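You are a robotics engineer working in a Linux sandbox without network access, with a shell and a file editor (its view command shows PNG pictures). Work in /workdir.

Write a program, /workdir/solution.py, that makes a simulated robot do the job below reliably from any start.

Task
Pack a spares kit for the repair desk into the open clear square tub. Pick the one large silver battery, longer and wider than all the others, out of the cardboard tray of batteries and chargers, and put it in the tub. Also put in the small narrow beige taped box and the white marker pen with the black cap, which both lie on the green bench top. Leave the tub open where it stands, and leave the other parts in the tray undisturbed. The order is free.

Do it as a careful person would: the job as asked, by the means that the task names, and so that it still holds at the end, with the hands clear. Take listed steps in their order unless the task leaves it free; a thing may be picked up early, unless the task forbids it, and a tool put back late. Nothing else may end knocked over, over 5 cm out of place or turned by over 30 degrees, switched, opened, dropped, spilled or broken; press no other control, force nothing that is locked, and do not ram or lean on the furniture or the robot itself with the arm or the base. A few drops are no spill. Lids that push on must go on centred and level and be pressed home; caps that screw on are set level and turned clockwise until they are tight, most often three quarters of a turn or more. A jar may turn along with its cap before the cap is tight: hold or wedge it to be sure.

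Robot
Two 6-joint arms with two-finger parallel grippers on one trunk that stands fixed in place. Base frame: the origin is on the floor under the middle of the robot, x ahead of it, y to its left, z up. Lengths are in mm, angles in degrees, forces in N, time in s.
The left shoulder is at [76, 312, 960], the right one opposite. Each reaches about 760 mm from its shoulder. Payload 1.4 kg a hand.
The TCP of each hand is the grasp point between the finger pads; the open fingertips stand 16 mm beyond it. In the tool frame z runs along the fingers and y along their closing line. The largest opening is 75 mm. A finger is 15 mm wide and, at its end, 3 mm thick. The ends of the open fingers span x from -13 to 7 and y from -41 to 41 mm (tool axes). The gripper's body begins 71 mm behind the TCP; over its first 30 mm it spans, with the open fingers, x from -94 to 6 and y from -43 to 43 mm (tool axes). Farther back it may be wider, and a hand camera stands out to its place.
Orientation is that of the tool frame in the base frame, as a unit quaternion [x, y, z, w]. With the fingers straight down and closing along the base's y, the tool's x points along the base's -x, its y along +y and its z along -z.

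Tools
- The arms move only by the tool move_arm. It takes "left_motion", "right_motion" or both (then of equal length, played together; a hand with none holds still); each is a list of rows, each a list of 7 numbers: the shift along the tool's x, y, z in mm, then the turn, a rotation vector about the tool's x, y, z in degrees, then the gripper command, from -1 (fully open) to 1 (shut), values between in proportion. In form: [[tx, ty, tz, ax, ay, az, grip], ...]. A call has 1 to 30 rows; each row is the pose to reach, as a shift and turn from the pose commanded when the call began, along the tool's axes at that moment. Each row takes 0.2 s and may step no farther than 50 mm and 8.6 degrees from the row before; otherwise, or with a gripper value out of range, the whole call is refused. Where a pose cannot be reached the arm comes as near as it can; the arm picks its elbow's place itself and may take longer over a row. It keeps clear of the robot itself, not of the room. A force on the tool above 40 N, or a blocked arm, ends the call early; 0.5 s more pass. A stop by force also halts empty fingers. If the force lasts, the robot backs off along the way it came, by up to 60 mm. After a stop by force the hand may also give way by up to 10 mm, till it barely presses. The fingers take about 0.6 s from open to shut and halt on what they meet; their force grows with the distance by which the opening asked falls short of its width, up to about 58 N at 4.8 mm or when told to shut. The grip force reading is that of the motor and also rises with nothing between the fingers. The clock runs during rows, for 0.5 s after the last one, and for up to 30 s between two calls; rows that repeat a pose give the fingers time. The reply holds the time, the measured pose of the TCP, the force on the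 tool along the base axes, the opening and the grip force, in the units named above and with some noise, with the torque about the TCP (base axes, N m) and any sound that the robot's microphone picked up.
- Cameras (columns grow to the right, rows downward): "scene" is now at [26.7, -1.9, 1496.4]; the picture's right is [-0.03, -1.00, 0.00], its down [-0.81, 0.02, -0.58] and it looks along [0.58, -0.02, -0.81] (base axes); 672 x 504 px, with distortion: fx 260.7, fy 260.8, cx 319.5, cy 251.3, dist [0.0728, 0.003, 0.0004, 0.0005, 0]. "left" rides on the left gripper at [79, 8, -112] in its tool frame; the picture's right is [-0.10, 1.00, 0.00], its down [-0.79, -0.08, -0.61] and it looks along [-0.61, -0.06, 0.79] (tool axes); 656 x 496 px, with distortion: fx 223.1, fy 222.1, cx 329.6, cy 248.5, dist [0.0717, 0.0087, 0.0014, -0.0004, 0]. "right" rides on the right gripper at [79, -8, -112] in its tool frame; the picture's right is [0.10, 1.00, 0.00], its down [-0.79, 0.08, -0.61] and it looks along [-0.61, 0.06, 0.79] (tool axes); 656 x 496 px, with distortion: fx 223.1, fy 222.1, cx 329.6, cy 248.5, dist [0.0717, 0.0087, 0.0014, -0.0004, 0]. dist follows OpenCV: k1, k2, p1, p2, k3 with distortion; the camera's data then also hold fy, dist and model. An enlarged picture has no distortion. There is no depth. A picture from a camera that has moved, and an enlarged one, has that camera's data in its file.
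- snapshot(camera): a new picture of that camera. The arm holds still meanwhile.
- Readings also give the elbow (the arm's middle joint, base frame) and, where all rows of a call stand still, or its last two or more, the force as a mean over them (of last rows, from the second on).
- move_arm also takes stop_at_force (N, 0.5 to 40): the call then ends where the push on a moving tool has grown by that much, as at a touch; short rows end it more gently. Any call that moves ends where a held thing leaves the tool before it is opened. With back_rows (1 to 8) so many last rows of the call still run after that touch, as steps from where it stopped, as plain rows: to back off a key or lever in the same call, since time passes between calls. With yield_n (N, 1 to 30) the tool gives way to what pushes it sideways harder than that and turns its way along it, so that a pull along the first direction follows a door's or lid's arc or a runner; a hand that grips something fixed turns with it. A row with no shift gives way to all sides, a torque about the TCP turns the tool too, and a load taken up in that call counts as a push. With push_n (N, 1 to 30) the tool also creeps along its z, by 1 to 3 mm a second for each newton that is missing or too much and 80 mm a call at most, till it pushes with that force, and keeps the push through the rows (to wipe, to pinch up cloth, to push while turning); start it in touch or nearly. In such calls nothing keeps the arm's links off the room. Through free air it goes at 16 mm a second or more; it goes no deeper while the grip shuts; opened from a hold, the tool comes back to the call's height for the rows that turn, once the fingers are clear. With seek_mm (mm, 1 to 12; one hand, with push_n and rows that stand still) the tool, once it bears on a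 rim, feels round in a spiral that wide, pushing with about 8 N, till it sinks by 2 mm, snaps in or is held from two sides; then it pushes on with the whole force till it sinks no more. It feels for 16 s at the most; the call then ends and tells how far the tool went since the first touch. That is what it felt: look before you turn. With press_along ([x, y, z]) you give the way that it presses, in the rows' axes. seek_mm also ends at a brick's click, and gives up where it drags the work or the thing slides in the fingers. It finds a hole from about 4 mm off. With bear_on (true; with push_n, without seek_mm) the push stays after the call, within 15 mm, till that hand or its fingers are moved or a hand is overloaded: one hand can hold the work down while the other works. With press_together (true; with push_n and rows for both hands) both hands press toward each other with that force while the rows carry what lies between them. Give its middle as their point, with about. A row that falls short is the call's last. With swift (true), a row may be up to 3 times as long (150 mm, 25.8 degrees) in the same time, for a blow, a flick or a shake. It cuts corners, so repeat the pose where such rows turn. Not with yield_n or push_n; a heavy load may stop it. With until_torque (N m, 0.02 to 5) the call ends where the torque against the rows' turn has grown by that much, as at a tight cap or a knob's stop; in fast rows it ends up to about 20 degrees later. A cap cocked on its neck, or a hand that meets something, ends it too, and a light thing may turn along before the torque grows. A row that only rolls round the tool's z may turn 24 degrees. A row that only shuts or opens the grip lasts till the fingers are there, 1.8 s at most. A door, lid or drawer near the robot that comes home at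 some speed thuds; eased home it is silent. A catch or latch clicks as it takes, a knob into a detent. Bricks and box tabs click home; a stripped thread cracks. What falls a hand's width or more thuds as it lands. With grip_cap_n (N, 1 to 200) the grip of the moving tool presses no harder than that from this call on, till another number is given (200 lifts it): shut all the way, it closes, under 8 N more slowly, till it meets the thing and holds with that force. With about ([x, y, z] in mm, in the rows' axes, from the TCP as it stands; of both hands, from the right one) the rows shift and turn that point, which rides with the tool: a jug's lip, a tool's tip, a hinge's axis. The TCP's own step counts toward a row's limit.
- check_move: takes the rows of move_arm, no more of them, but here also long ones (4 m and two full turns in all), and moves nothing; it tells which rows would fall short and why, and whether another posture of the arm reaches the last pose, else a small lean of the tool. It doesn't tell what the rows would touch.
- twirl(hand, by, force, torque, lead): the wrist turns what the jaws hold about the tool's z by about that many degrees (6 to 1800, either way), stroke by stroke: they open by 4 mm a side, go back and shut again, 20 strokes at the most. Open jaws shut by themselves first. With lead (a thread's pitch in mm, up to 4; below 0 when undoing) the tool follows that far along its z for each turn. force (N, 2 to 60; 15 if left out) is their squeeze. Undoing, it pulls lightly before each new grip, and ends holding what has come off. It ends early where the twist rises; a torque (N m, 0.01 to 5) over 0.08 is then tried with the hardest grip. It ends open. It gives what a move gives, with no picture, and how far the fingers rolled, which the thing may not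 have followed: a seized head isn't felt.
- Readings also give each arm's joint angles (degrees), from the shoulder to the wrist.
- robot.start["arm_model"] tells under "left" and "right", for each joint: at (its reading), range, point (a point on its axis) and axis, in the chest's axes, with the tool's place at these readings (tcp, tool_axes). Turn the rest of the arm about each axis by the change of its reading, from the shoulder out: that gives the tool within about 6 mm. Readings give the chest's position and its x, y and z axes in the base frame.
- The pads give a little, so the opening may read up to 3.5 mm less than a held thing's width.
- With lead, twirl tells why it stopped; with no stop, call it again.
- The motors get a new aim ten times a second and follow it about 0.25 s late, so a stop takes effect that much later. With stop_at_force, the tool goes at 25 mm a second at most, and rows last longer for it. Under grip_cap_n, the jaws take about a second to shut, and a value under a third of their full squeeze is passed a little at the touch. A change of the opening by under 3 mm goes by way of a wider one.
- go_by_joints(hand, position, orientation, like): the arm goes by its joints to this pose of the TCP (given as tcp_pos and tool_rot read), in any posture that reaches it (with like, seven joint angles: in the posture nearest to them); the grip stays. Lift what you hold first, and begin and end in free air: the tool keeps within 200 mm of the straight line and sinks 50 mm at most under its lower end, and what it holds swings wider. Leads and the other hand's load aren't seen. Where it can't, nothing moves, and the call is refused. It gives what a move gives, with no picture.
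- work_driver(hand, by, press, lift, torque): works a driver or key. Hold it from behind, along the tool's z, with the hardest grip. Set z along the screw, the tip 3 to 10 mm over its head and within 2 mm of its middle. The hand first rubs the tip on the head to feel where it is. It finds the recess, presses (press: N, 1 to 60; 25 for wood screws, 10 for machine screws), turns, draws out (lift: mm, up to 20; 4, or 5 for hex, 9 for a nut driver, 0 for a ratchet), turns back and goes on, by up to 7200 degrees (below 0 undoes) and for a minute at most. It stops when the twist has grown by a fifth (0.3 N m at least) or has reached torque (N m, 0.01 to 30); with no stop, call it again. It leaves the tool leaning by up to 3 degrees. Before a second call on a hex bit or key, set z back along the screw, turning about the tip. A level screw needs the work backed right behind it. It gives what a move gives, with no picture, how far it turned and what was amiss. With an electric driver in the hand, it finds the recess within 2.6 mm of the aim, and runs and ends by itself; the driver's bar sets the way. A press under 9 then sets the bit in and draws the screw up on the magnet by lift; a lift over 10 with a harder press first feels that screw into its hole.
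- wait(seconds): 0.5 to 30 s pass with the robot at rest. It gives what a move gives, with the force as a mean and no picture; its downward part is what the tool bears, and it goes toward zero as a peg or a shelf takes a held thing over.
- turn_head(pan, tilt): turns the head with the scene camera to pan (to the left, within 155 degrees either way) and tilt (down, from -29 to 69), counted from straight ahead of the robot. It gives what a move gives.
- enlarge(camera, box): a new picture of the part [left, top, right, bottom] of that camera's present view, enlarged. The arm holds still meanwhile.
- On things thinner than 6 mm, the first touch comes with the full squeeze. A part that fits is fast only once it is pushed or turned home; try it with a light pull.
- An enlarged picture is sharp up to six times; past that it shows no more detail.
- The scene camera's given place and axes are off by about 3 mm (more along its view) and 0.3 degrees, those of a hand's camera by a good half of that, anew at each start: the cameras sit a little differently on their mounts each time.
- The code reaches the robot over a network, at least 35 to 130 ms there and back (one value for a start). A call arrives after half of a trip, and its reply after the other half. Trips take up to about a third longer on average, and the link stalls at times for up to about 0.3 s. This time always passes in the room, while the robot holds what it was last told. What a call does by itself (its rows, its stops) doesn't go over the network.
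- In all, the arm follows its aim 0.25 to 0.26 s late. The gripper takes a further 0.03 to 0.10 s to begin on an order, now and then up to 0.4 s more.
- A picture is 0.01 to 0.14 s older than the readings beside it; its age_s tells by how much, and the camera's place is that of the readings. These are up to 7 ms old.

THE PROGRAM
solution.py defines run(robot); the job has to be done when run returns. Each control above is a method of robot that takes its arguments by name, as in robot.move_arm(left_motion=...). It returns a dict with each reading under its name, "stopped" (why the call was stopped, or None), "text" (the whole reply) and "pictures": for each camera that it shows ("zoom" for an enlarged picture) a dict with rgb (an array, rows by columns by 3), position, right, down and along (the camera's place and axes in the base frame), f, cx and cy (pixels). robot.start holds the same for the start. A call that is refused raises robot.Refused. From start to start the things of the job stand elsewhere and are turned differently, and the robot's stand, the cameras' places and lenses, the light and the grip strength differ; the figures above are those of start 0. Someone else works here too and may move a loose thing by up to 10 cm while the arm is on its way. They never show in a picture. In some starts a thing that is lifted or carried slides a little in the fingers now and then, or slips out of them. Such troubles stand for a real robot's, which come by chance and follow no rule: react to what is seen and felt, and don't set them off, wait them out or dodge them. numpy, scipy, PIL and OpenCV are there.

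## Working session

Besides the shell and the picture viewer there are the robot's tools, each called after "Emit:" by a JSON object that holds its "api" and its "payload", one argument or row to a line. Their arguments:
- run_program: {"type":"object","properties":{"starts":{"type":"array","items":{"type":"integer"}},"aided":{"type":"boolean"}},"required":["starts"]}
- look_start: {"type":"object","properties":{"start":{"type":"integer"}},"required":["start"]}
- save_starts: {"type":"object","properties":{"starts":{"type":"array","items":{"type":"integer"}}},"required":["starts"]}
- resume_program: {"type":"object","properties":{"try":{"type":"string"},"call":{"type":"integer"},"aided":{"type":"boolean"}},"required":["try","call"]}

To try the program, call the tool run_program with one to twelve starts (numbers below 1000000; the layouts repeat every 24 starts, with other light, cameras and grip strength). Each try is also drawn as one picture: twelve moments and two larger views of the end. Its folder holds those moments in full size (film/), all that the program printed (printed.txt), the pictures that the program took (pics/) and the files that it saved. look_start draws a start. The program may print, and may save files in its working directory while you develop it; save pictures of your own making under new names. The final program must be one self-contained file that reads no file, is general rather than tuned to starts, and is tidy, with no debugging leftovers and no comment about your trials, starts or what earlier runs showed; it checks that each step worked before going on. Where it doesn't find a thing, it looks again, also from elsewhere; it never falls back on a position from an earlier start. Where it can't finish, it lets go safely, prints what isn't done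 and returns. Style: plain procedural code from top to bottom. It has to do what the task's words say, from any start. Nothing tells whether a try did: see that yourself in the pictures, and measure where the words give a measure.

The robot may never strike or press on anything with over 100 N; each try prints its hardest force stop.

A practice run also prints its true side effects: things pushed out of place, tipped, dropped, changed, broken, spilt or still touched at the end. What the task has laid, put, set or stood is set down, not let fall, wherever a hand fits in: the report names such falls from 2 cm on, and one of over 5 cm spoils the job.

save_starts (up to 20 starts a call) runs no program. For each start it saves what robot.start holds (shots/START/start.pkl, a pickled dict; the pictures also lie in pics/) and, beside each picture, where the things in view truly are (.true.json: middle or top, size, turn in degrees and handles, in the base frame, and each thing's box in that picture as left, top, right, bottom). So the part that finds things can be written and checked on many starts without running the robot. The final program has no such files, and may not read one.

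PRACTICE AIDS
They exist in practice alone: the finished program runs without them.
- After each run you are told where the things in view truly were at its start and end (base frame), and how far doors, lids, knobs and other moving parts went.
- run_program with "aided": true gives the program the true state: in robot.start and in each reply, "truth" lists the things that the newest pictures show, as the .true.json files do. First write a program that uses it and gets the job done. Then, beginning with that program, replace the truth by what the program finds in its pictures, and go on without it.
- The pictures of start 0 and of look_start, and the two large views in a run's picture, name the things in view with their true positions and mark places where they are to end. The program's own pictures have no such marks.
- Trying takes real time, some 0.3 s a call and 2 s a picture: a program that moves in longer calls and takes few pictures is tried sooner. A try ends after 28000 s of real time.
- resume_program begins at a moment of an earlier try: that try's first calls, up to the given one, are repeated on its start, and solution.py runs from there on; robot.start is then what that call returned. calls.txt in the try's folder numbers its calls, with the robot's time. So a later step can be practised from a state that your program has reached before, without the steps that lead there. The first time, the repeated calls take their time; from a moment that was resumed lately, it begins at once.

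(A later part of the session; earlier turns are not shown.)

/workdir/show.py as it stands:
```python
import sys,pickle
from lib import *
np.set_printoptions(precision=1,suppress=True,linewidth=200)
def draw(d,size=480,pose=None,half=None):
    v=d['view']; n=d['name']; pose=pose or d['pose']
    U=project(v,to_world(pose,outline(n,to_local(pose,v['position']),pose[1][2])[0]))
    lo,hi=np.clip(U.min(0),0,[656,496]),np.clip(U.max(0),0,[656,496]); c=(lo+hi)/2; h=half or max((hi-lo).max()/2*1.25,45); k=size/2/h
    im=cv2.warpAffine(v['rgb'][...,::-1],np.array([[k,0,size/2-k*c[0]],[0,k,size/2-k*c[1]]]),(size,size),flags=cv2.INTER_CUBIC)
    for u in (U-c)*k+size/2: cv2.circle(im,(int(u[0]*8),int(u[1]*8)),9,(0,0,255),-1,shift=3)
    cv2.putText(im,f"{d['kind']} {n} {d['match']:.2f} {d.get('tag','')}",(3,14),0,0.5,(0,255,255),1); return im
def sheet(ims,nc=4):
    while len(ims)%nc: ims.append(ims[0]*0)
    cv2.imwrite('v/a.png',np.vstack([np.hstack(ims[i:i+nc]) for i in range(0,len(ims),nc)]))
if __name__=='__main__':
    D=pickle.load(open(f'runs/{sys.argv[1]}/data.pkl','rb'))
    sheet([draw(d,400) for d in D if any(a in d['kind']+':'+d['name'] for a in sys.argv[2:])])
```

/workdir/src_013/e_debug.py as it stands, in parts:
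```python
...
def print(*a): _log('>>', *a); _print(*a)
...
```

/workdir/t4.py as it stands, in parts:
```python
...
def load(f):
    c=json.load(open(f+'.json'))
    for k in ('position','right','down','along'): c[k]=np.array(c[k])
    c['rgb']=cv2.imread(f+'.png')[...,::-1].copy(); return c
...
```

Emit:
{"api": "run_program", "payload": {
  "starts": [0,1,6,10,12,16],
  "aided": true
}}

```text
start 0: the program ran to its end; ended at 666 s after 249 calls; force stops 0; side effects: none; picture: runs/014_start0/film.png
truly, at the start (base frame, mm): large battery middle [570.0, 355.0, 731.0], turned -92.0 degrees; clear kit tub middle [553.0, -5.0, 770.0], turned 85.0 degrees; narrow taped box middle [524.0, -165.0, 740.0], turned -51.0 degrees; marker pen middle [379.0, -17.0, 729.0], turned -16.0 degrees; kit leaflet middle [357.0, 478.0, 753.0], its own corners [[387.0, 520.0, 752.0], [333.0, 524.0, 752.0], [327.0, 436.0, 752.0], [381.0, 432.0, 753.0]], 100% lying open; folded leaflet middle [357.0, 469.0, 752.0], turned -178.0 degrees; folded leaflet middle [358.0, 467.0, 749.0], turned 179.0 degrees; folded leaflet middle [357.0, 472.0, 743.0], turned -177.0 degrees; fitting guide middle [387.0, 468.0, 756.0], its own corners [[441.0, 518.0, 734.0], [328.0, 517.0, 759.0], [330.0, 417.0, 764.0], [445.0, 419.0, 739.0]], 100% lying open; folded leaflet middle [358.0, 472.0, 740.0], turned 177.0 degrees; folded leaflet middle [357.0, 471.0, 738.0], turned 176.0 degrees; folded leaflet middle [359.0, 470.0, 732.0], turned 179.0 degrees; folded leaflet middle [357.0, 471.0, 729.0], turned -178.0 degrees; folded leaflet middle [358.0, 469.0, 728.0], turned 178.0 degrees; folded leaflet middle [357.0, 468.0, 726.0], turned 180.0 degrees; usb charger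 middle [441.0, 429.0, 758.0], turned -150.0 degrees
truly, at the end (base frame, mm): large battery middle [546.0, -33.0, 728.0], turned -166.0 degrees; clear kit tub middle [553.0, -5.0, 770.0], turned 85.0 degrees; narrow taped box middle [541.0, -4.0, 750.0], turned 0.0 degrees; marker pen middle [553.0, 8.0, 779.0], turned -53.0 degrees; fitting guide middle [387.0, 468.0, 754.0], its own corners [[442.0, 518.0, 735.0], [327.0, 516.0, 754.0], [330.0, 416.0, 763.0], [444.0, 419.0, 739.0]], 100% lying open; usb charger middle [440.0, 429.0, 758.0], turned -150.0 degrees; usb charger middle [442.0, 427.0, 749.0], turned -155.0 degrees; usb charger middle [430.0, 419.0, 737.0], turned -63.0 degrees; usb charger middle [454.0, 468.0, 742.0], turned -176.0 degrees; small battery middle [359.0, 336.0, 750.0], turned 141.0 degrees; small battery middle [371.0, 350.0, 743.0], turned 77.0 degrees; usb charger middle [461.0, 515.0, 729.0], turned -164.0 degrees; usb charger middle [474.0, 497.0, 740.0], turned -169.0 degrees; small battery middle [405.0, 340.0, 744.0], turned 1.0 degrees; small battery middle [367.0, 349.0, 735.0], turned 108.0 degrees; usb charger middle [443.0, 393.0, 743.0], turned -151.0 degrees
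truly, parts that move: dot-marked carton bottom plain-side flap turns from 0 (shut) to 120 (open) degrees: 89.9 at the start, 89.9 to 89.9 on the way, 89.9 at the end; ring-marked carton tongue turns from 18 (shut) to 108 (open) degrees: 100 at the start, 100 to 100 on the way, 100 at the end; ring-marked carton lid turns from 0 (shut) to 150 (open) degrees: 88 at the start, 88 to 88 on the way, 88 at the end; dot-marked carton bottom tongue turns from 18 (shut) to 108 (open) degrees: 108 at the start, 108 to 108 on the way, 108 at the end; ring-marked carton plain-side flap turns from 0 (shut) to 120 (open) degrees: 92 at the start, 92 to 92 on the way, 92 at the end; ring-marked carton seam-side flap turns from 0 (shut) to 120 (open) degrees: 92 at the start, 92 to 92 on the way, 92 at the end
On the way with the battery: the battery is not between the fingers.
Fetching the battery: the battery is not between the fingers.
On the way with the battery: the hand's camera does not show the tub where it was.
On the way with the box: the box is not between the fingers.
Fetching the box: the box is not between the fingers.
On the way with the pen: the pen is not between the fingers.
Fetching the pen: the pen is not between the fingers.
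The battery is in the tub.
The box is in the tub.
The pen is in the tub.

start 1: the program ran to its end; ended at 608 s after 238 calls; force stops 0; side effects: none; picture: runs/014_start1/film.png
truly, at the start (base frame, mm): large battery middle [570.0, 406.0, 731.0], turned -92.0 degrees; clear kit tub middle [639.0, 40.0, 770.0], turned -176.0 degrees; narrow taped box middle [516.0, -103.0, 740.0], turned -171.0 degrees; marker pen middle [434.0, -3.0, 729.0], turned -32.0 degrees; kit leaflet middle [357.0, 528.0, 753.0], its own corners [[386.0, 570.0, 752.0], [333.0, 574.0, 752.0], [327.0, 486.0, 752.0], [381.0, 483.0, 753.0]], 100% lying open; folded leaflet middle [358.0, 517.0, 749.0], turned 179.0 degrees; fitting guide middle [387.0, 518.0, 756.0], its own corners [[441.0, 569.0, 734.0], [327.0, 567.0, 759.0], [329.0, 467.0, 764.0], [444.0, 469.0, 739.0]], 100% lying open; folded leaflet middle [358.0, 520.0, 732.0], turned 179.0 degrees; folded leaflet middle [358.0, 519.0, 728.0], turned 178.0 degrees; small battery middle [360.0, 386.0, 750.0], turned 140.0 degrees; small battery middle [371.0, 401.0, 743.0], turned 77.0 degrees; small battery middle [405.0, 390.0, 744.0], turned 0.0 degrees; small battery middle [367.0, 399.0, 735.0], turned 108.0 degrees; usb charger middle [440.0, 479.0, 758.0], turned -150.0 degrees; small battery middle [368.0, 379.0, 728.0], turned -162.0 degrees; usb charger middle [430.0, 469.0, 737.0], turned -64.0 degrees
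truly, at the end (base frame, mm): large battery middle [646.0, 42.0, 728.0], turned 177.0 degrees; clear kit tub middle [639.0, 40.0, 770.0], turned -176.0 degrees; narrow taped box middle [641.0, 36.0, 758.0], turned -168.0 degrees; marker pen middle [642.0, 35.0, 790.0], turned -35.0 degrees; folded leaflet middle [358.0, 517.0, 749.0], turned 179.0 degrees; fitting guide middle [387.0, 518.0, 754.0], its own corners [[442.0, 569.0, 735.0], [326.0, 566.0, 754.0], [330.0, 466.0, 763.0], [444.0, 469.0, 739.0]], 100% lying open; usb charger middle [440.0, 479.0, 758.0], turned -149.0 degrees; small battery middle [359.0, 386.0, 750.0], turned 141.0 degrees; small battery middle [371.0, 401.0, 743.0], turned 77.0 degrees; small battery middle [405.0, 390.0, 744.0], turned 1.0 degrees; usb charger middle [430.0, 469.0, 737.0], turned -63.0 degrees; usb charger middle [442.0, 477.0, 749.0], turned -155.0 degrees; small battery middle [367.0, 399.0, 735.0], turned 108.0 degrees; usb charger middle [454.0, 518.0, 742.0], turned -177.0 degrees; small battery middle [368.0, 379.0, 728.0], turned -162.0 degrees; usb charger middle [442.0, 443.0, 743.0], turned -151.0 degrees
truly, parts that move: dot-marked carton bottom plain-side flap turns from 0 (shut) to 120 (open) degrees: 89.9 at the start, 89.9 to 89.9 on the way, 89.9 at the end; ring-marked carton tongue turns from 18 (shut) to 108 (open) degrees: 100 at the start, 100 to 100 on the way, 100 at the end; dot-marked carton bottom tongue turns from 18 (shut) to 108 (open) degrees: 108 at the start, 108 to 108 on the way, 108 at the end; ring-marked carton lid turns from 0 (shut) to 150 (open) degrees: 88 at the start, 88 to 88 on the way, 88 at the end; dot-marked carton bottom lid turns from 0 (shut) to 150 (open) degrees: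 90 at the start, 90 to 90 on the way, 90 at the end; dot-marked carton side turns from 0 (shut) to 84 (open) degrees: 84 at the start, 84 to 84 on the way, 84 at the end; dot-marked carton bottom seam-side flap turns from 0 (shut) to 120 (open) degrees: 90 at the start, 90 to 90 on the way, 90 at the end; ring-marked carton plain-side flap turns from 0 (shut) to 120 (open) degrees: 92 at the start, 92 to 92 on the way, 92 at the end
On the way with the battery: the battery is not between the fingers.
Fetching the battery: the battery is not between the fingers.
On the way with the box: the box is not between the fingers.
Fetching the box: the box is not between the fingers.
On the way with the pen: the pen is not between the fingers.
Fetching the pen: the pen is not between the fingers.
The battery is in the tub.
The box is in the tub.
The pen is in the tub.

start 6: the program ran to its end; ended at 1534 s after 390 calls; force stops 0; side effects: none; picture: runs/014_start6/film.png
truly, at the start (base frame, mm): large battery middle [570.0, 405.0, 731.0], turned -92.0 degrees; clear kit tub middle [597.0, 35.0, 770.0], turned -21.0 degrees; narrow taped box middle [394.0, -38.0, 740.0], turned -15.0 degrees; marker pen middle [351.0, 112.0, 729.0], turned -165.0 degrees; kit leaflet middle [357.0, 528.0, 753.0], its own corners [[387.0, 570.0, 752.0], [333.0, 574.0, 752.0], [327.0, 486.0, 752.0], [381.0, 482.0, 753.0]], 100% lying open; folded leaflet middle [357.0, 519.0, 752.0], turned -178.0 degrees; folded leaflet middle [358.0, 517.0, 749.0], turned 179.0 degrees; folded leaflet middle [358.0, 522.0, 743.0], turned -177.0 degrees; folded leaflet middle [359.0, 522.0, 740.0], turned 177.0 degrees; folded leaflet middle [357.0, 521.0, 738.0], turned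 176.0 degrees; fitting guide middle [387.0, 518.0, 756.0], its own corners [[441.0, 568.0, 734.0], [328.0, 567.0, 759.0], [330.0, 467.0, 764.0], [445.0, 469.0, 739.0]], 100% lying open; folded leaflet middle [358.0, 523.0, 734.0], turned -180.0 degrees; folded leaflet middle [359.0, 520.0, 732.0], turned 179.0 degrees; folded leaflet middle [357.0, 521.0, 729.0], turned -178.0 degrees; folded leaflet middle [358.0, 519.0, 728.0], turned 178.0 degrees; folded leaflet middle [357.0, 518.0, 726.0], turned 180.0 degrees
truly, at the end (base frame, mm): large battery middle [569.0, 281.0, 740.0], turned -86.0 degrees; clear kit tub middle [597.0, 35.0, 770.0], turned -21.0 degrees; narrow taped box middle [600.0, 41.0, 744.0], turned -21.0 degrees; marker pen middle [585.0, 2.0, 751.0], turned -22.0 degrees; kit leaflet middle [356.0, 524.0, 753.0], its own corners [[389.0, 563.0, 751.0], [336.0, 572.0, 752.0], [322.0, 485.0, 752.0], [376.0, 476.0, 753.0]], 100% lying open; folded leaflet middle [358.0, 517.0, 749.0], turned 179.0 degrees; folded leaflet middle [357.0, 521.0, 738.0], turned 176.0 degrees; fitting guide middle [387.0, 518.0, 754.0], its own corners [[442.0, 568.0, 735.0], [327.0, 566.0, 754.0], [330.0, 466.0, 763.0], [444.0, 469.0, 739.0]], 100% lying open; folded leaflet middle [357.0, 522.0, 735.0], turned -179.0 degrees; folded leaflet middle [359.0, 520.0, 732.0], turned 179.0 degrees; folded leaflet middle [358.0, 521.0, 729.0], turned -178.0 degrees; folded leaflet middle [358.0, 519.0, 728.0], turned 178.0 degrees; folded leaflet middle [357.0, 518.0, 726.0], turned 180.0 degrees; small battery middle [359.0, 385.0, 750.0], turned 141.0 degrees; small battery middle [371.0, 400.0, 743.0], turned 77.0 degrees; usb charger middle [440.0, 479.0, 758.0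], turned -149.0 degrees
truly, parts that move: dot-marked carton bottom plain-side flap turns from 0 (shut) to 120 (open) degrees: 89.9 at the start, 89.9 to 89.9 on the way, 89.9 at the end; ring-marked carton tongue turns from 18 (shut) to 108 (open) degrees: 100 at the start, 100 to 100 on the way, 100 at the end; dot-marked carton bottom tongue turns from 18 (shut) to 108 (open) degrees: 108 at the start, 108 to 108 on the way, 108 at the end; ring-marked carton lid turns from 0 (shut) to 150 (open) degrees: 88 at the start, 88 to 88 on the way, 88 at the end; dot-marked carton bottom lid turns from 0 (shut) to 150 (open) degrees: 90 at the start, 90 to 90.1 on the way, 90.1 at the end; ring-marked carton seam-side flap turns from 0 (shut) to 120 (open) degrees: 92 at the start, 92 to 92 on the way, 92 at the end; ring-marked carton plain-side flap turns from 0 (shut) to 120 (open) degrees: 92 at the start, 92 to 92 on the way, 92 at the end
On the way with the battery: the battery is not between the fingers.
Fetching the battery: the battery is not between the fingers.
On the way with the box: the box is not between the fingers.
Fetching the box: the box is not between the fingers.
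Fetching the battery: the battery is not between the fingers.
Fetching the battery: stopped in row 15 (left hand): the held thing left the tool; the commanded pose is now the measured one.
On the way with the pen: the pen is not between the fingers.
Fetching the pen: the pen is not between the fingers.
On the way with the pen: the hand's camera does not show the tub where it was.
Not done: the battery is not in the tub.
The box is in the tub.
The pen is in the tub.

start 10: the program ran to its end; ended at 710 s after 270 calls; force stops 0; side effects: none; picture: runs/014_start10/film.png
truly, at the start (base frame, mm): large battery middle [620.0, 356.0, 731.0], turned -92.0 degrees; clear kit tub middle [633.0, -7.0, 770.0], turned 173.0 degrees; narrow taped box middle [457.0, -158.0, 740.0], turned 62.0 degrees; marker pen middle [369.0, -42.0, 729.0], turned -102.0 degrees; kit leaflet middle [407.0, 478.0, 753.0], its own corners [[436.0, 520.0, 752.0], [383.0, 524.0, 752.0], [377.0, 436.0, 752.0], [431.0, 433.0, 753.0]], 100% lying open; folded leaflet middle [407.0, 469.0, 752.0], turned -178.0 degrees; folded leaflet middle [408.0, 467.0, 749.0], turned 179.0 degrees; folded leaflet middle [408.0, 472.0, 740.0], turned 177.0 degrees; folded leaflet middle [407.0, 471.0, 738.0], turned 176.0 degrees; fitting guide middle [437.0, 468.0, 756.0], its own corners [[491.0, 519.0, 734.0], [377.0, 517.0, 759.0], [379.0, 417.0, 764.0], [494.0, 419.0, 739.0]], 100% lying open; folded leaflet middle [408.0, 470.0, 732.0], turned 179.0 degrees; folded leaflet middle [408.0, 469.0, 728.0], turned 178.0 degrees; small battery middle [410.0, 336.0, 750.0], turned 140.0 degrees; small battery middle [421.0, 351.0, 743.0], turned 77.0 degrees; small battery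 middle [455.0, 340.0, 744.0], turned 0.0 degrees; small battery middle [417.0, 349.0, 735.0], turned 108.0 degrees
truly, at the end (base frame, mm): large battery middle [652.0, -14.0, 728.0], turned -2.0 degrees; clear kit tub middle [634.0, -7.0, 770.0], turned 173.0 degrees; narrow taped box middle [637.0, -3.0, 753.0], turned 0.0 degrees; marker pen middle [645.0, -5.0, 782.0], turned -147.0 degrees; fitting guide middle [437.0, 468.0, 754.0], its own corners [[492.0, 518.0, 735.0], [376.0, 516.0, 754.0], [380.0, 416.0, 763.0], [494.0, 419.0, 739.0]], 100% lying open; usb charger middle [490.0, 429.0, 758.0], turned -149.0 degrees; small battery middle [409.0, 336.0, 750.0], turned 141.0 degrees; small battery middle [421.0, 350.0, 743.0], turned 77.0 degrees; usb charger middle [480.0, 419.0, 737.0], turned -63.0 degrees; usb charger middle [492.0, 427.0, 749.0], turned -155.0 degrees; usb charger middle [504.0, 468.0, 742.0], turned -177.0 degrees; small battery middle [417.0, 349.0, 735.0], turned 108.0 degrees; small battery middle [455.0, 340.0, 744.0], turned 1.0 degrees; usb charger middle [511.0, 515.0, 729.0], turned -164.0 degrees; usb charger middle [524.0, 498.0, 740.0], turned -169.0 degrees; usb charger middle [493.0, 393.0, 743.0], turned -151.0 degrees
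truly, parts that move: ring-marked carton tongue turns from 18 (shut) to 108 (open) degrees: 100 at the start, 100 to 100 on the way, 100 at the end; dot-marked carton bottom plain-side flap turns from 0 (shut) to 120 (open) degrees: 89.9 at the start, 89.9 to 89.9 on the way, 89.9 at the end; ring-marked carton lid turns from 0 (shut) to 150 (open) degrees: 88 at the start, 88 to 88 on the way, 88 at the end; dot-marked carton bottom tongue turns from 18 (shut) to 108 (open) degrees: 108 at the start, 108 to 108 on the way, 108 at the end; dot-marked carton bottom lid turns from 0 (shut) to 150 (open) degrees: 90 at the start, 90 to 90 on the way, 90 at the end; ring-marked carton seam-side flap turns from 0 (shut) to 120 (open) degrees: 92 at the start, 92 to 92 on the way, 92 at the end; dot-marked carton bottom seam-side flap turns from 0 (shut) to 120 (open) degrees: 90 at the start, 90 to 90 on the way, 90 at the end; ring-marked carton plain-side flap turns from 0 (shut) to 120 (open) degrees: 92 at the start, 92 to 92 on the way, 92 at the end
On the way with the battery: the battery is not between the fingers.
Fetching the battery: the battery is not between the fingers.
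Fetching the box: the box has moved.
On the way with the box: the box is not between the fingers.
Fetching the box: the box is not between the fingers.
On the way with the box: the hand's camera does not show the tub where it was.
On the way with the pen: the pen is not between the fingers.
Fetching the pen: the pen is not between the fingers.
The battery is in the tub.
The box is in the tub.
The pen is in the tub.

start 12: the program ran to its end; ended at 602 s after 239 calls; force stops 0; side effects: none; picture: runs/014_start12/film.png
truly, at the start (base frame, mm): large battery middle [570.0, 355.0, 731.0], turned -92.0 degrees; clear kit tub middle [600.0, 5.0, 770.0], turned 180.0 degrees; narrow taped box middle [587.0, -139.0, 740.0], turned 43.0 degrees; marker pen middle [403.0, -34.0, 729.0], turned -165.0 degrees; kit leaflet middle [357.0, 478.0, 753.0], its own corners [[387.0, 520.0, 752.0], [333.0, 524.0, 752.0], [327.0, 436.0, 752.0], [381.0, 432.0, 753.0]], 100% lying open; folded leaflet middle [357.0, 469.0, 752.0], turned -178.0 degrees; folded leaflet middle [358.0, 467.0, 749.0], turned 179.0 degrees; folded leaflet middle [357.0, 472.0, 743.0], turned -177.0 degrees; fitting guide middle [387.0, 468.0, 756.0], its own corners [[441.0, 518.0, 734.0], [328.0, 517.0, 759.0], [330.0, 417.0, 764.0], [445.0, 419.0, 739.0]], 100% lying open; folded leaflet middle [358.0, 472.0, 740.0], turned 177.0 degrees; folded leaflet middle [357.0, 471.0, 738.0], turned 176.0 degrees; folded leaflet middle [358.0, 473.0, 734.0], turned -180.0 degrees; folded leaflet middle [359.0, 470.0, 732.0], turned 179.0 degrees; folded leaflet middle [357.0, 471.0, 729.0], turned -178.0 degrees; folded leaflet middle [358.0, 469.0, 728.0], turned 178.0 degrees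; folded leaflet middle [357.0, 468.0, 726.0], turned 180.0 degrees
truly, at the end (base frame, mm): clear kit tub middle [600.0, 5.0, 770.0], turned 180.0 degrees; narrow taped box middle [606.0, 6.0, 758.0], turned -1.0 degrees; marker pen middle [602.0, 0.0, 791.0], turned 139.0 degrees; fitting guide middle [387.0, 468.0, 755.0], its own corners [[442.0, 518.0, 735.0], [327.0, 516.0, 756.0], [330.0, 416.0, 764.0], [445.0, 419.0, 739.0]], 100% lying open; usb charger middle [441.0, 429.0, 758.0], turned -150.0 degrees; usb charger middle [442.0, 427.0, 749.0], turned -155.0 degrees; usb charger middle [430.0, 419.0, 737.0], turned -63.0 degrees; usb charger middle [454.0, 468.0, 742.0], turned -177.0 degrees; small battery middle [359.0, 336.0, 750.0], turned 141.0 degrees; small battery middle [371.0, 350.0, 743.0], turned 77.0 degrees; small battery middle [405.0, 340.0, 744.0], turned 1.0 degrees; small battery middle [367.0, 349.0, 735.0], turned 108.0 degrees; usb charger middle [461.0, 515.0, 729.0], turned -164.0 degrees; usb charger middle [474.0, 497.0, 740.0], turned -169.0 degrees; usb charger middle [443.0, 392.0, 743.0], turned -151.0 degrees; small battery middle [369.0, 329.0, 728.0], turned -162.0 degrees
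truly, parts that move: dot-marked carton bottom plain-side flap turns from 0 (shut) to 120 (open) degrees: 89.9 at the start, 89.9 to 89.9 on the way, 89.9 at the end; ring-marked carton tongue turns from 18 (shut) to 108 (open) degrees: 100 at the start, 100 to 100 on the way, 100 at the end; dot-marked carton bottom tongue turns from 18 (shut) to 108 (open) degrees: 108 at the start, 108 to 108 on the way, 108 at the end; ring-marked carton lid turns from 0 (shut) to 150 (open) degrees: 88 at the start, 88 to 88 on the way, 88 at the end; dot-marked carton bottom lid turns from 0 (shut) to 150 (open) degrees: 90 at the start, 90 to 90 on the way, 90 at the end; ring-marked carton seam-side flap turns from 0 (shut) to 120 (open) degrees: 92 at the start, 92 to 92 on the way, 92 at the end; ring-marked carton plain-side flap turns from 0 (shut) to 120 (open) degrees: 92 at the start, 92 to 92 on the way, 92 at the end; dot-marked carton bottom seam-side flap turns from 0 (shut) to 120 (open) degrees: 90 at the start, 90 to 90 on the way, 90 at the end
On the way with the battery: the battery is not between the fingers.
Fetching the battery: the battery is not between the fingers.
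On the way with the box: the box is not between the fingers.
Fetching the box: the box is not between the fingers.
On the way with the pen: the pen is not between the fingers.
Fetching the pen: the pen is not between the fingers.
The battery is in the tub.
The box is in the tub.
The pen is in the tub.

start 16: the program ran to its end; ended at 872 s after 310 calls; force stops 0; side effects: battery was pushed out of place; battery was pushed out of place; battery was pushed out of place; picture: runs/014_start16/film.png
truly, at the start (base frame, mm): large battery middle [620.0, 355.0, 731.0], turned -92.0 degrees; clear kit tub middle [672.0, -14.0, 770.0], turned -21.0 degrees; narrow taped box middle [571.0, -280.0, 740.0], turned 7.0 degrees; marker pen middle [487.0, 29.0, 729.0], turned -34.0 degrees; kit leaflet middle [407.0, 478.0, 753.0], its own corners [[437.0, 520.0, 752.0], [383.0, 524.0, 752.0], [377.0, 436.0, 752.0], [431.0, 432.0, 753.0]], 100% lying open; folded leaflet middle [407.0, 469.0, 752.0], turned -178.0 degrees; folded leaflet middle [408.0, 467.0, 749.0], turned 179.0 degrees; folded leaflet middle [407.0, 471.0, 743.0], turned -177.0 degrees; folded leaflet middle [408.0, 472.0, 740.0], turned 177.0 degrees; folded leaflet middle [407.0, 471.0, 738.0], turned 176.0 degrees; fitting guide middle [437.0, 468.0, 756.0], its own corners [[491.0, 518.0, 734.0], [378.0, 517.0, 759.0], [380.0, 417.0, 764.0], [495.0, 419.0, 739.0]], 100% lying open; folded leaflet middle [409.0, 470.0, 732.0], turned 179.0 degrees; folded leaflet middle [407.0, 471.0, 729.0], turned -178.0 degrees; folded leaflet middle [408.0, 469.0, 728.0], turned 178.0 degrees; small battery middle [410.0, 336.0, 750.0], turned 140.0 degrees; small battery middle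 [421.0, 350.0, 743.0], turned 77.0 degrees
truly, at the end (base frame, mm): large battery middle [656.0, 5.0, 775.0], turned 157.0 degrees; clear kit tub middle [672.0, -15.0, 770.0], turned -21.0 degrees; narrow taped box middle [681.0, 2.0, 744.0], turned -15.0 degrees; marker pen middle [674.0, -20.0, 772.0], turned 24.0 degrees; fitting guide middle [437.0, 467.0, 754.0], its own corners [[492.0, 518.0, 735.0], [376.0, 515.0, 753.0], [380.0, 416.0, 763.0], [494.0, 419.0, 739.0]], 100% lying open; usb charger middle [490.0, 429.0, 758.0], turned -149.0 degrees; small battery middle [409.0, 335.0, 750.0], turned 141.0 degrees; small battery middle [421.0, 350.0, 743.0], turned 78.0 degrees; usb charger middle [480.0, 419.0, 737.0], turned -63.0 degrees; usb charger middle [492.0, 427.0, 748.0], turned -155.0 degrees; usb charger middle [504.0, 468.0, 742.0], turned -175.0 degrees; small battery middle [417.0, 349.0, 735.0], turned 108.0 degrees; small battery middle [456.0, 340.0, 743.0], turned 1.0 degrees; usb charger middle [511.0, 515.0, 729.0], turned -164.0 degrees; usb charger middle [524.0, 498.0, 739.0], turned -167.0 degrees; usb charger middle [493.0, 392.0, 743.0], turned -151.0 degrees
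truly, parts that move: ring-marked carton tongue turns from 18 (shut) to 108 (open) degrees: 100 at the start, 100 to 100 on the way, 100 at the end; ring-marked carton seam-side flap turns from 0 (shut) to 120 (open) degrees: 92 at the start, 92 to 92 on the way, 92 at the end; ring-marked carton lid turns from 0 (shut) to 150 (open) degrees: 88 at the start, 88 to 88 on the way, 88 at the end; ring-marked carton plain-side flap turns from 0 (shut) to 120 (open) degrees: 92 at the start, 92 to 92 on the way, 92 at the end; dot-marked carton bottom plain-side flap turns from 0 (shut) to 120 (open) degrees: 88.9 at the start, 88.9 to 88.9 on the way, 88.9 at the end; dot-marked carton bottom tongue turns from 18 (shut) to 108 (open) degrees: 108 at the start, 108 to 108 on the way, 108 at the end; dot-marked carton bottom lid turns from 0 (shut) to 150 (open) degrees: 89.6 at the start, 89.6 to 89.6 on the way, 89.6 at the end; dot-marked carton bottom seam-side flap turns from 0 (shut) to 120 (open) degrees: 90 at the start, 90 to 90 on the way, 90 at the end
On the way with the battery: the battery is not between the fingers.
Fetching the battery: the battery is not between the fingers.
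Fetching the battery: the battery is not between the fingers.
Fetching the battery: the battery is not between the fingers.
On the way with the box: the box is not between the fingers.
Fetching the box: the box is not between the fingers.
On the way with the pen: the pen is not between the fingers.
Fetching the pen: the pen is not between the fingers.
Fetching the battery: the battery is not between the fingers.
The battery is in the tub.
The box is in the tub.
The pen is in the tub.
```

```bash
cd /workdir && python3 rel.py 014_start6 014_start16 | cut -c1-260; for r in 0 1 6 10 12 16; do echo == $r; grep -A4 "STRESS drop" runs/014_start$r/log.txt | grep -E "STRESS|truth" | cut -c1-110 | tr -s ' '; done; grep "find battery" runs/014_start6/log.txt | tr -s ' ' | tr '\n' ';'
```

```text
014_start6 
  battery left -1 -28 b.91/2 b.87/1 b.90/0 miss[-1,1,-2] w28.6 h.78(6mm,4d) miss[1,1,6] DROP 853/4>751/0 miss[1,1,6] w0.0 <the battery: the battery is not between the fingers.> <the battery: the battery is not between the fingers.> miss[0,1,-2] 
  box left 1 -25 b.84/6 b.84/0 b.85/0 miss[0,2,-1] w48.2 h.74 miss[-1,1,-3] DROP 860/1>740/0 miss[-1,1,-3] w0.0 <ay with the box: the box is not between the fingers.> <etching the box: the box is not between the fingers.> miss[0,0,-2] 
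  box left 1 -25 b.83/0 b.85/0 b.85/0 miss[-3,1,-2] w48.3 h.77 h.79 t.49/1 h.83 t.50/1 miss[3,-3,0] 
  battery left -1 20 b.81/-1 b.82/-1 b.69/-1 miss[-2,-2,-7] w1.5 <the battery: the battery is not between the fingers.> miss[-2,-2,-7] DROP 752/7>751/0 
  battery left -1 32 b.80/-1 b.82/-1 b.73/-1 miss[-1,1,-1] w28.1 h.85 <he tool; the commanded pose is now the measured one.> miss[-1,1,-1] 
  pen right 1 7 p.89/1 p.83/1 p.78/1 miss[-3,-4,-1] w15.7 h.64 miss[2,0,1] DROP 856/26>729/0 miss[2,0,1] w0.0 <ay with the pen: the pen is not between the fingers.> <etching the pen: the pen is not between the fingers.> miss[0,0,4] 
  pen left -1 10 p.85/2 p.84/0 p.78/0 miss[-1,0,2] w17.1 h.77 h.66 t.20/-1 <he hand's camera does not show the tub where it was.> h.55 t.50/3 h.80 t.61/1 miss[-3,2,-9] DROP 767/33>751/23 <Not done: the battery is not in the tub.>
014_start16 
  battery left -1 -2 b.91/0 b.90/0 b.86/0 miss[-1,0,1] w28.8 h.87 miss[-18,-3,1] DROP 850/3>744/10 miss[-18,-3,1] w0.0 <the battery: the battery is not between the fingers.> <the battery: the battery is not between the fingers.> miss[-1,1,-2] 
  battery left -1 -13 b.88/4 b.89/0 b.83/0 miss[0,-1,3] w0.0 <the battery: the battery is not between the fingers.> miss[0,-1,3] 
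  battery left 1 -8 b.72/2 b.77/1 b.78/1 miss[3,-2,9] w0.0 <the battery: the battery is not between the fingers.> miss[3,-2,9] DROP 744/45>741/47 
  box right -1 -12 b.84/3 b.81/0 b.81/0 miss[-3,1,-3] w48.6 h.72 miss[-1,0,-3] DROP 859/2>740/0 miss[-1,0,-3] w0.0 <ay with the box: the box is not between the fingers.> <etching the box: the box is not between the fingers.> miss[-2,-1,1] 
  box right -1 -10 b.91/0 b.87/0 b.88/0 miss[-4,-1,-4] w48.6 h.70 h.85 t.67/1 h.74 t.60/4 miss[-1,-1,1] DROP 751/15>744/0 
  pen right -1 13 p.86/1 p.85/1 p.83/0 miss[-2,-4,1] w15.7 h.86 miss[1,0,-2] DROP 849/52>728/28 miss[1,0,-2] w0.0 <ay with the pen: the pen is not between the fingers.> <etching the pen: the pen is not between the fingers.> miss[-1,0,-7] 
  pen right -1 7 p.85/0 p.81/0 p.75/0 miss[-3,-2,-1] w15.7 h.80 h.59(6mm,1d) t.71/1 h.72 t.58/3 miss[-1,0,-3] DROP 774/19>772/37 
  battery left -1 13 b.78/-1 b.83/2 b.80/1 miss[-3,0,-4] w0.0 <the battery: the battery is not between the fingers.> miss[-3,0,-4] DROP 739/45>737/39 
  battery left 1 19 b.81/-1 b.82/-1 b.81/0 miss[1,0,1] w28.2 h.64(11mm,20d) h.62 t.72/1 h.48 t.62/1 miss[0,0,4] DROP 777/32>775/21
== 0
STRESS drop battery 0.24508810171268552 [565.4 277.2 865.2]
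 truth 31 large battery [ 563. 275. 737. -110. 26.]
STRESS drop box 0.03759413284042562 [ 528.6 -167.8 866.5]
 truth 117 narrow taped box [ 520. -163. 740. -52. 0.]
STRESS drop pen 0.14163461175910091 [401.3 -15.9 855.4]
 truth 192 marker pen [399. -16. 729. -17. 0.]
== 1
STRESS drop battery 0.29767767235877235 [584.1 303.3 863.2]
 truth 31 large battery [582. 294. 751. -93. 0.]
STRESS drop box 0.2801941410743495 [538.1 -58.1 875.1]
 truth 106 narrow taped box [ 556. -113. 745. 127. 90.]
STRESS drop pen 0.2685211148419615 [483.9 -5.2 861.4]
 truth 181 marker pen [470. -8. 728. -30. 54.]
== 6
STRESS drop battery 0.3275918437899647 [577.3 293.9 867. ]
 truth 31 large battery [579. 283. 751. -91. 0.]
STRESS drop box 0.14290264498035937 [419.7 -23.2 868. ]
 truth 87 narrow taped box [420. -24. 740. -16. 0.]
STRESS drop pen 0.43302460819229477 [453.9 70.7 860.8]
 truth 279 marker pen [ 486. 103. 729. -151. 0.]
== 10
STRESS drop battery 0.12470802545053489 [615.1 308.7 866.2]
 truth 30 large battery [621. 316. 736. -88. 9.]
STRESS drop box 0.4291741638710798 [ 498.2 -103.3 865.2]
 truth 120 narrow taped box [ 501. -104. 740. 64. 0.]
STRESS drop pen 0.1588261135948867 [405.9 -44. 856.3]
 truth 211 marker pen [ 406. -34. 729. -102. 0.]
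== 12
STRESS drop battery 0.2789750268540354 [573.3 272.6 861.1]
 truth 31 large battery [561. 265. 742. -90. 27.]
STRESS drop box 0.1967169582199803 [ 577.4 -113.8 867.2]
 truth 106 narrow taped box [ 624. -149. 745. -14. 90.]
STRESS drop pen 0.21779172246545447 [436.6 -25.7 862.3]
 truth 181 marker pen [ 427. 36. 728. -169. 44.]
 truth 182 marker pen [ 427. 35. 728. -169. 36.]
== 16
STRESS drop battery 0.2759156888975974 [600.3 263. 861.4]
 truth 31 large battery [606. 257. 744. -87. 10.]
STRESS drop box 0.21901984656796952 [ 585.4 -217.6 868.1]
 truth 113 narrow taped box [ 591. -228. 740. 6. 0.]
STRESS drop pen 0.4086955062170573 [516.8 -16.9 860.5]
 truth 187 marker pen [479. -60. 728. -40. 28.]
 truth 188 marker pen [480. -59. 729. -40. 18.]
 find battery 0.78 [573.7 418.8 728.5] h-90; find battery 0.67 [584.2 298.8 746.6] h-89; find battery 0.65 [796.4 201.6 745.3] h-90; find battery 0.65 [583.5 300.2 747.3] h-90; find battery 0.53 [454.6 267.2 751.3] h-107; find battery 0.68 [579.2 299.6 744.8] h-86; find battery 0.67 [578.7 298.2 745.5] h-86; find battery 0.67 [576. 300.7 745.3] h-89; find battery 0.17 [ 798.8 -211. 747. ] h-90; find battery 0.70 [579.2 299.7 744.8] h-86; find battery 0.68 [578.7 298.1 745.4] h-86; find battery 0.69 [578. 300.5 746.3] h-89; find battery 0.70 [574.3 319.5 744.9] h-90; find battery 0.69 [584.7 297.2 745.4] h-85; find battery 0.67 [584.3 295.6 746.1] h-85; find battery 0.71 [584.5 298.6 745.7] h-85; find battery 0.59 [504.7 310.9 746.1] h-114; find battery 0.57 [796.4 201.4 745.4] h-90; find battery 0.57 [799.1 201.3 746.1] h-90; find battery 0.31 [ 799. -211. 747.7] h-90; find battery 0.65 [565.6 295.4 745. ] h-69; find battery 0.62 [793.5 199.1 748. ] h-91; find battery 0.58 [798.3 202.2 745.4] h-90; find battery 0.53 [825.6 137.3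 746.1] h101; find battery 0.54 [495.6 376.5 728.5] h-8; find battery 0.65 [565.8 295.4 744.5] h-68; find battery 0.57 [794. 200.5 747.6] h-91; find battery 0.56 [709.5 127.2 746.1] h94; find battery 0.57 [507.9 342.6 747.4] h-111;
```

```bash
cd /workdir && cat > t24.py <<'EOF'
from show import *
ims=[]
for r in ('014_start6','014_start16'):
    D=[d for d in pickle.load(open(f'runs/{r}/data.pkl','rb')) if d['name']=='battery']
    L=[d for d in D if d['kind']=='locate']
    F=[d for d in D if d['kind']=='find']
    ims.append(draw(F[1],400,half=70))
    for d in L[5::3][:3]: ims.append(draw(d,400,half=90))
    if r=='014_start6': ims.append(draw(F[-2],400,half=70))
sheet(ims,4)
EOF
python3 t24.py
```

```text
(no output)
```

View /workdir/v/a.png

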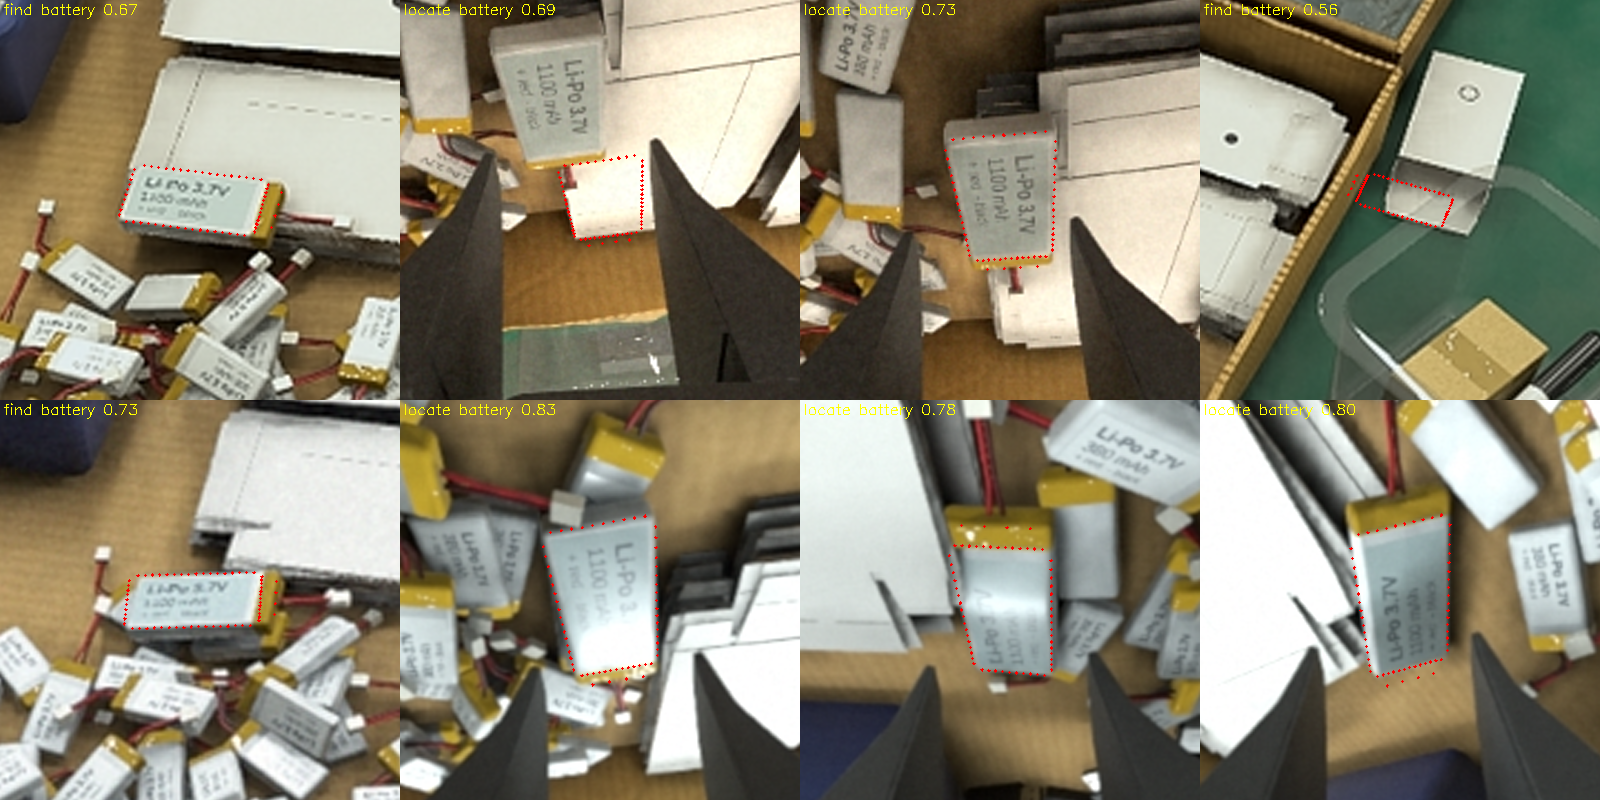

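```bash
cd /workdir && cat > t25.py <<'EOF'
from show import *
import glob
A=[]
for r in sorted(glob.glob('runs/01[34]_*')):
    for d in pickle.load(open(f'{r}/data.pkl','rb')):
        if d['name']=='battery' and d['kind']=='find' and 0.565<d['match']<0.77: d['tag']=r[5:]; A.append(d)
A.sort(key=lambda d:-d['match']); B=[]
for d in A:
    if not any(e['tag']==d['tag'] and np.linalg.norm(e['pose'][0]-d['pose'][0])<12 for e in B): B.append(d)
print(len(A),len(B))
sheet([draw(d,260,half=45) for d in B[:24]],6)
EOF
python3 t25.py
```

```text
48 21
```

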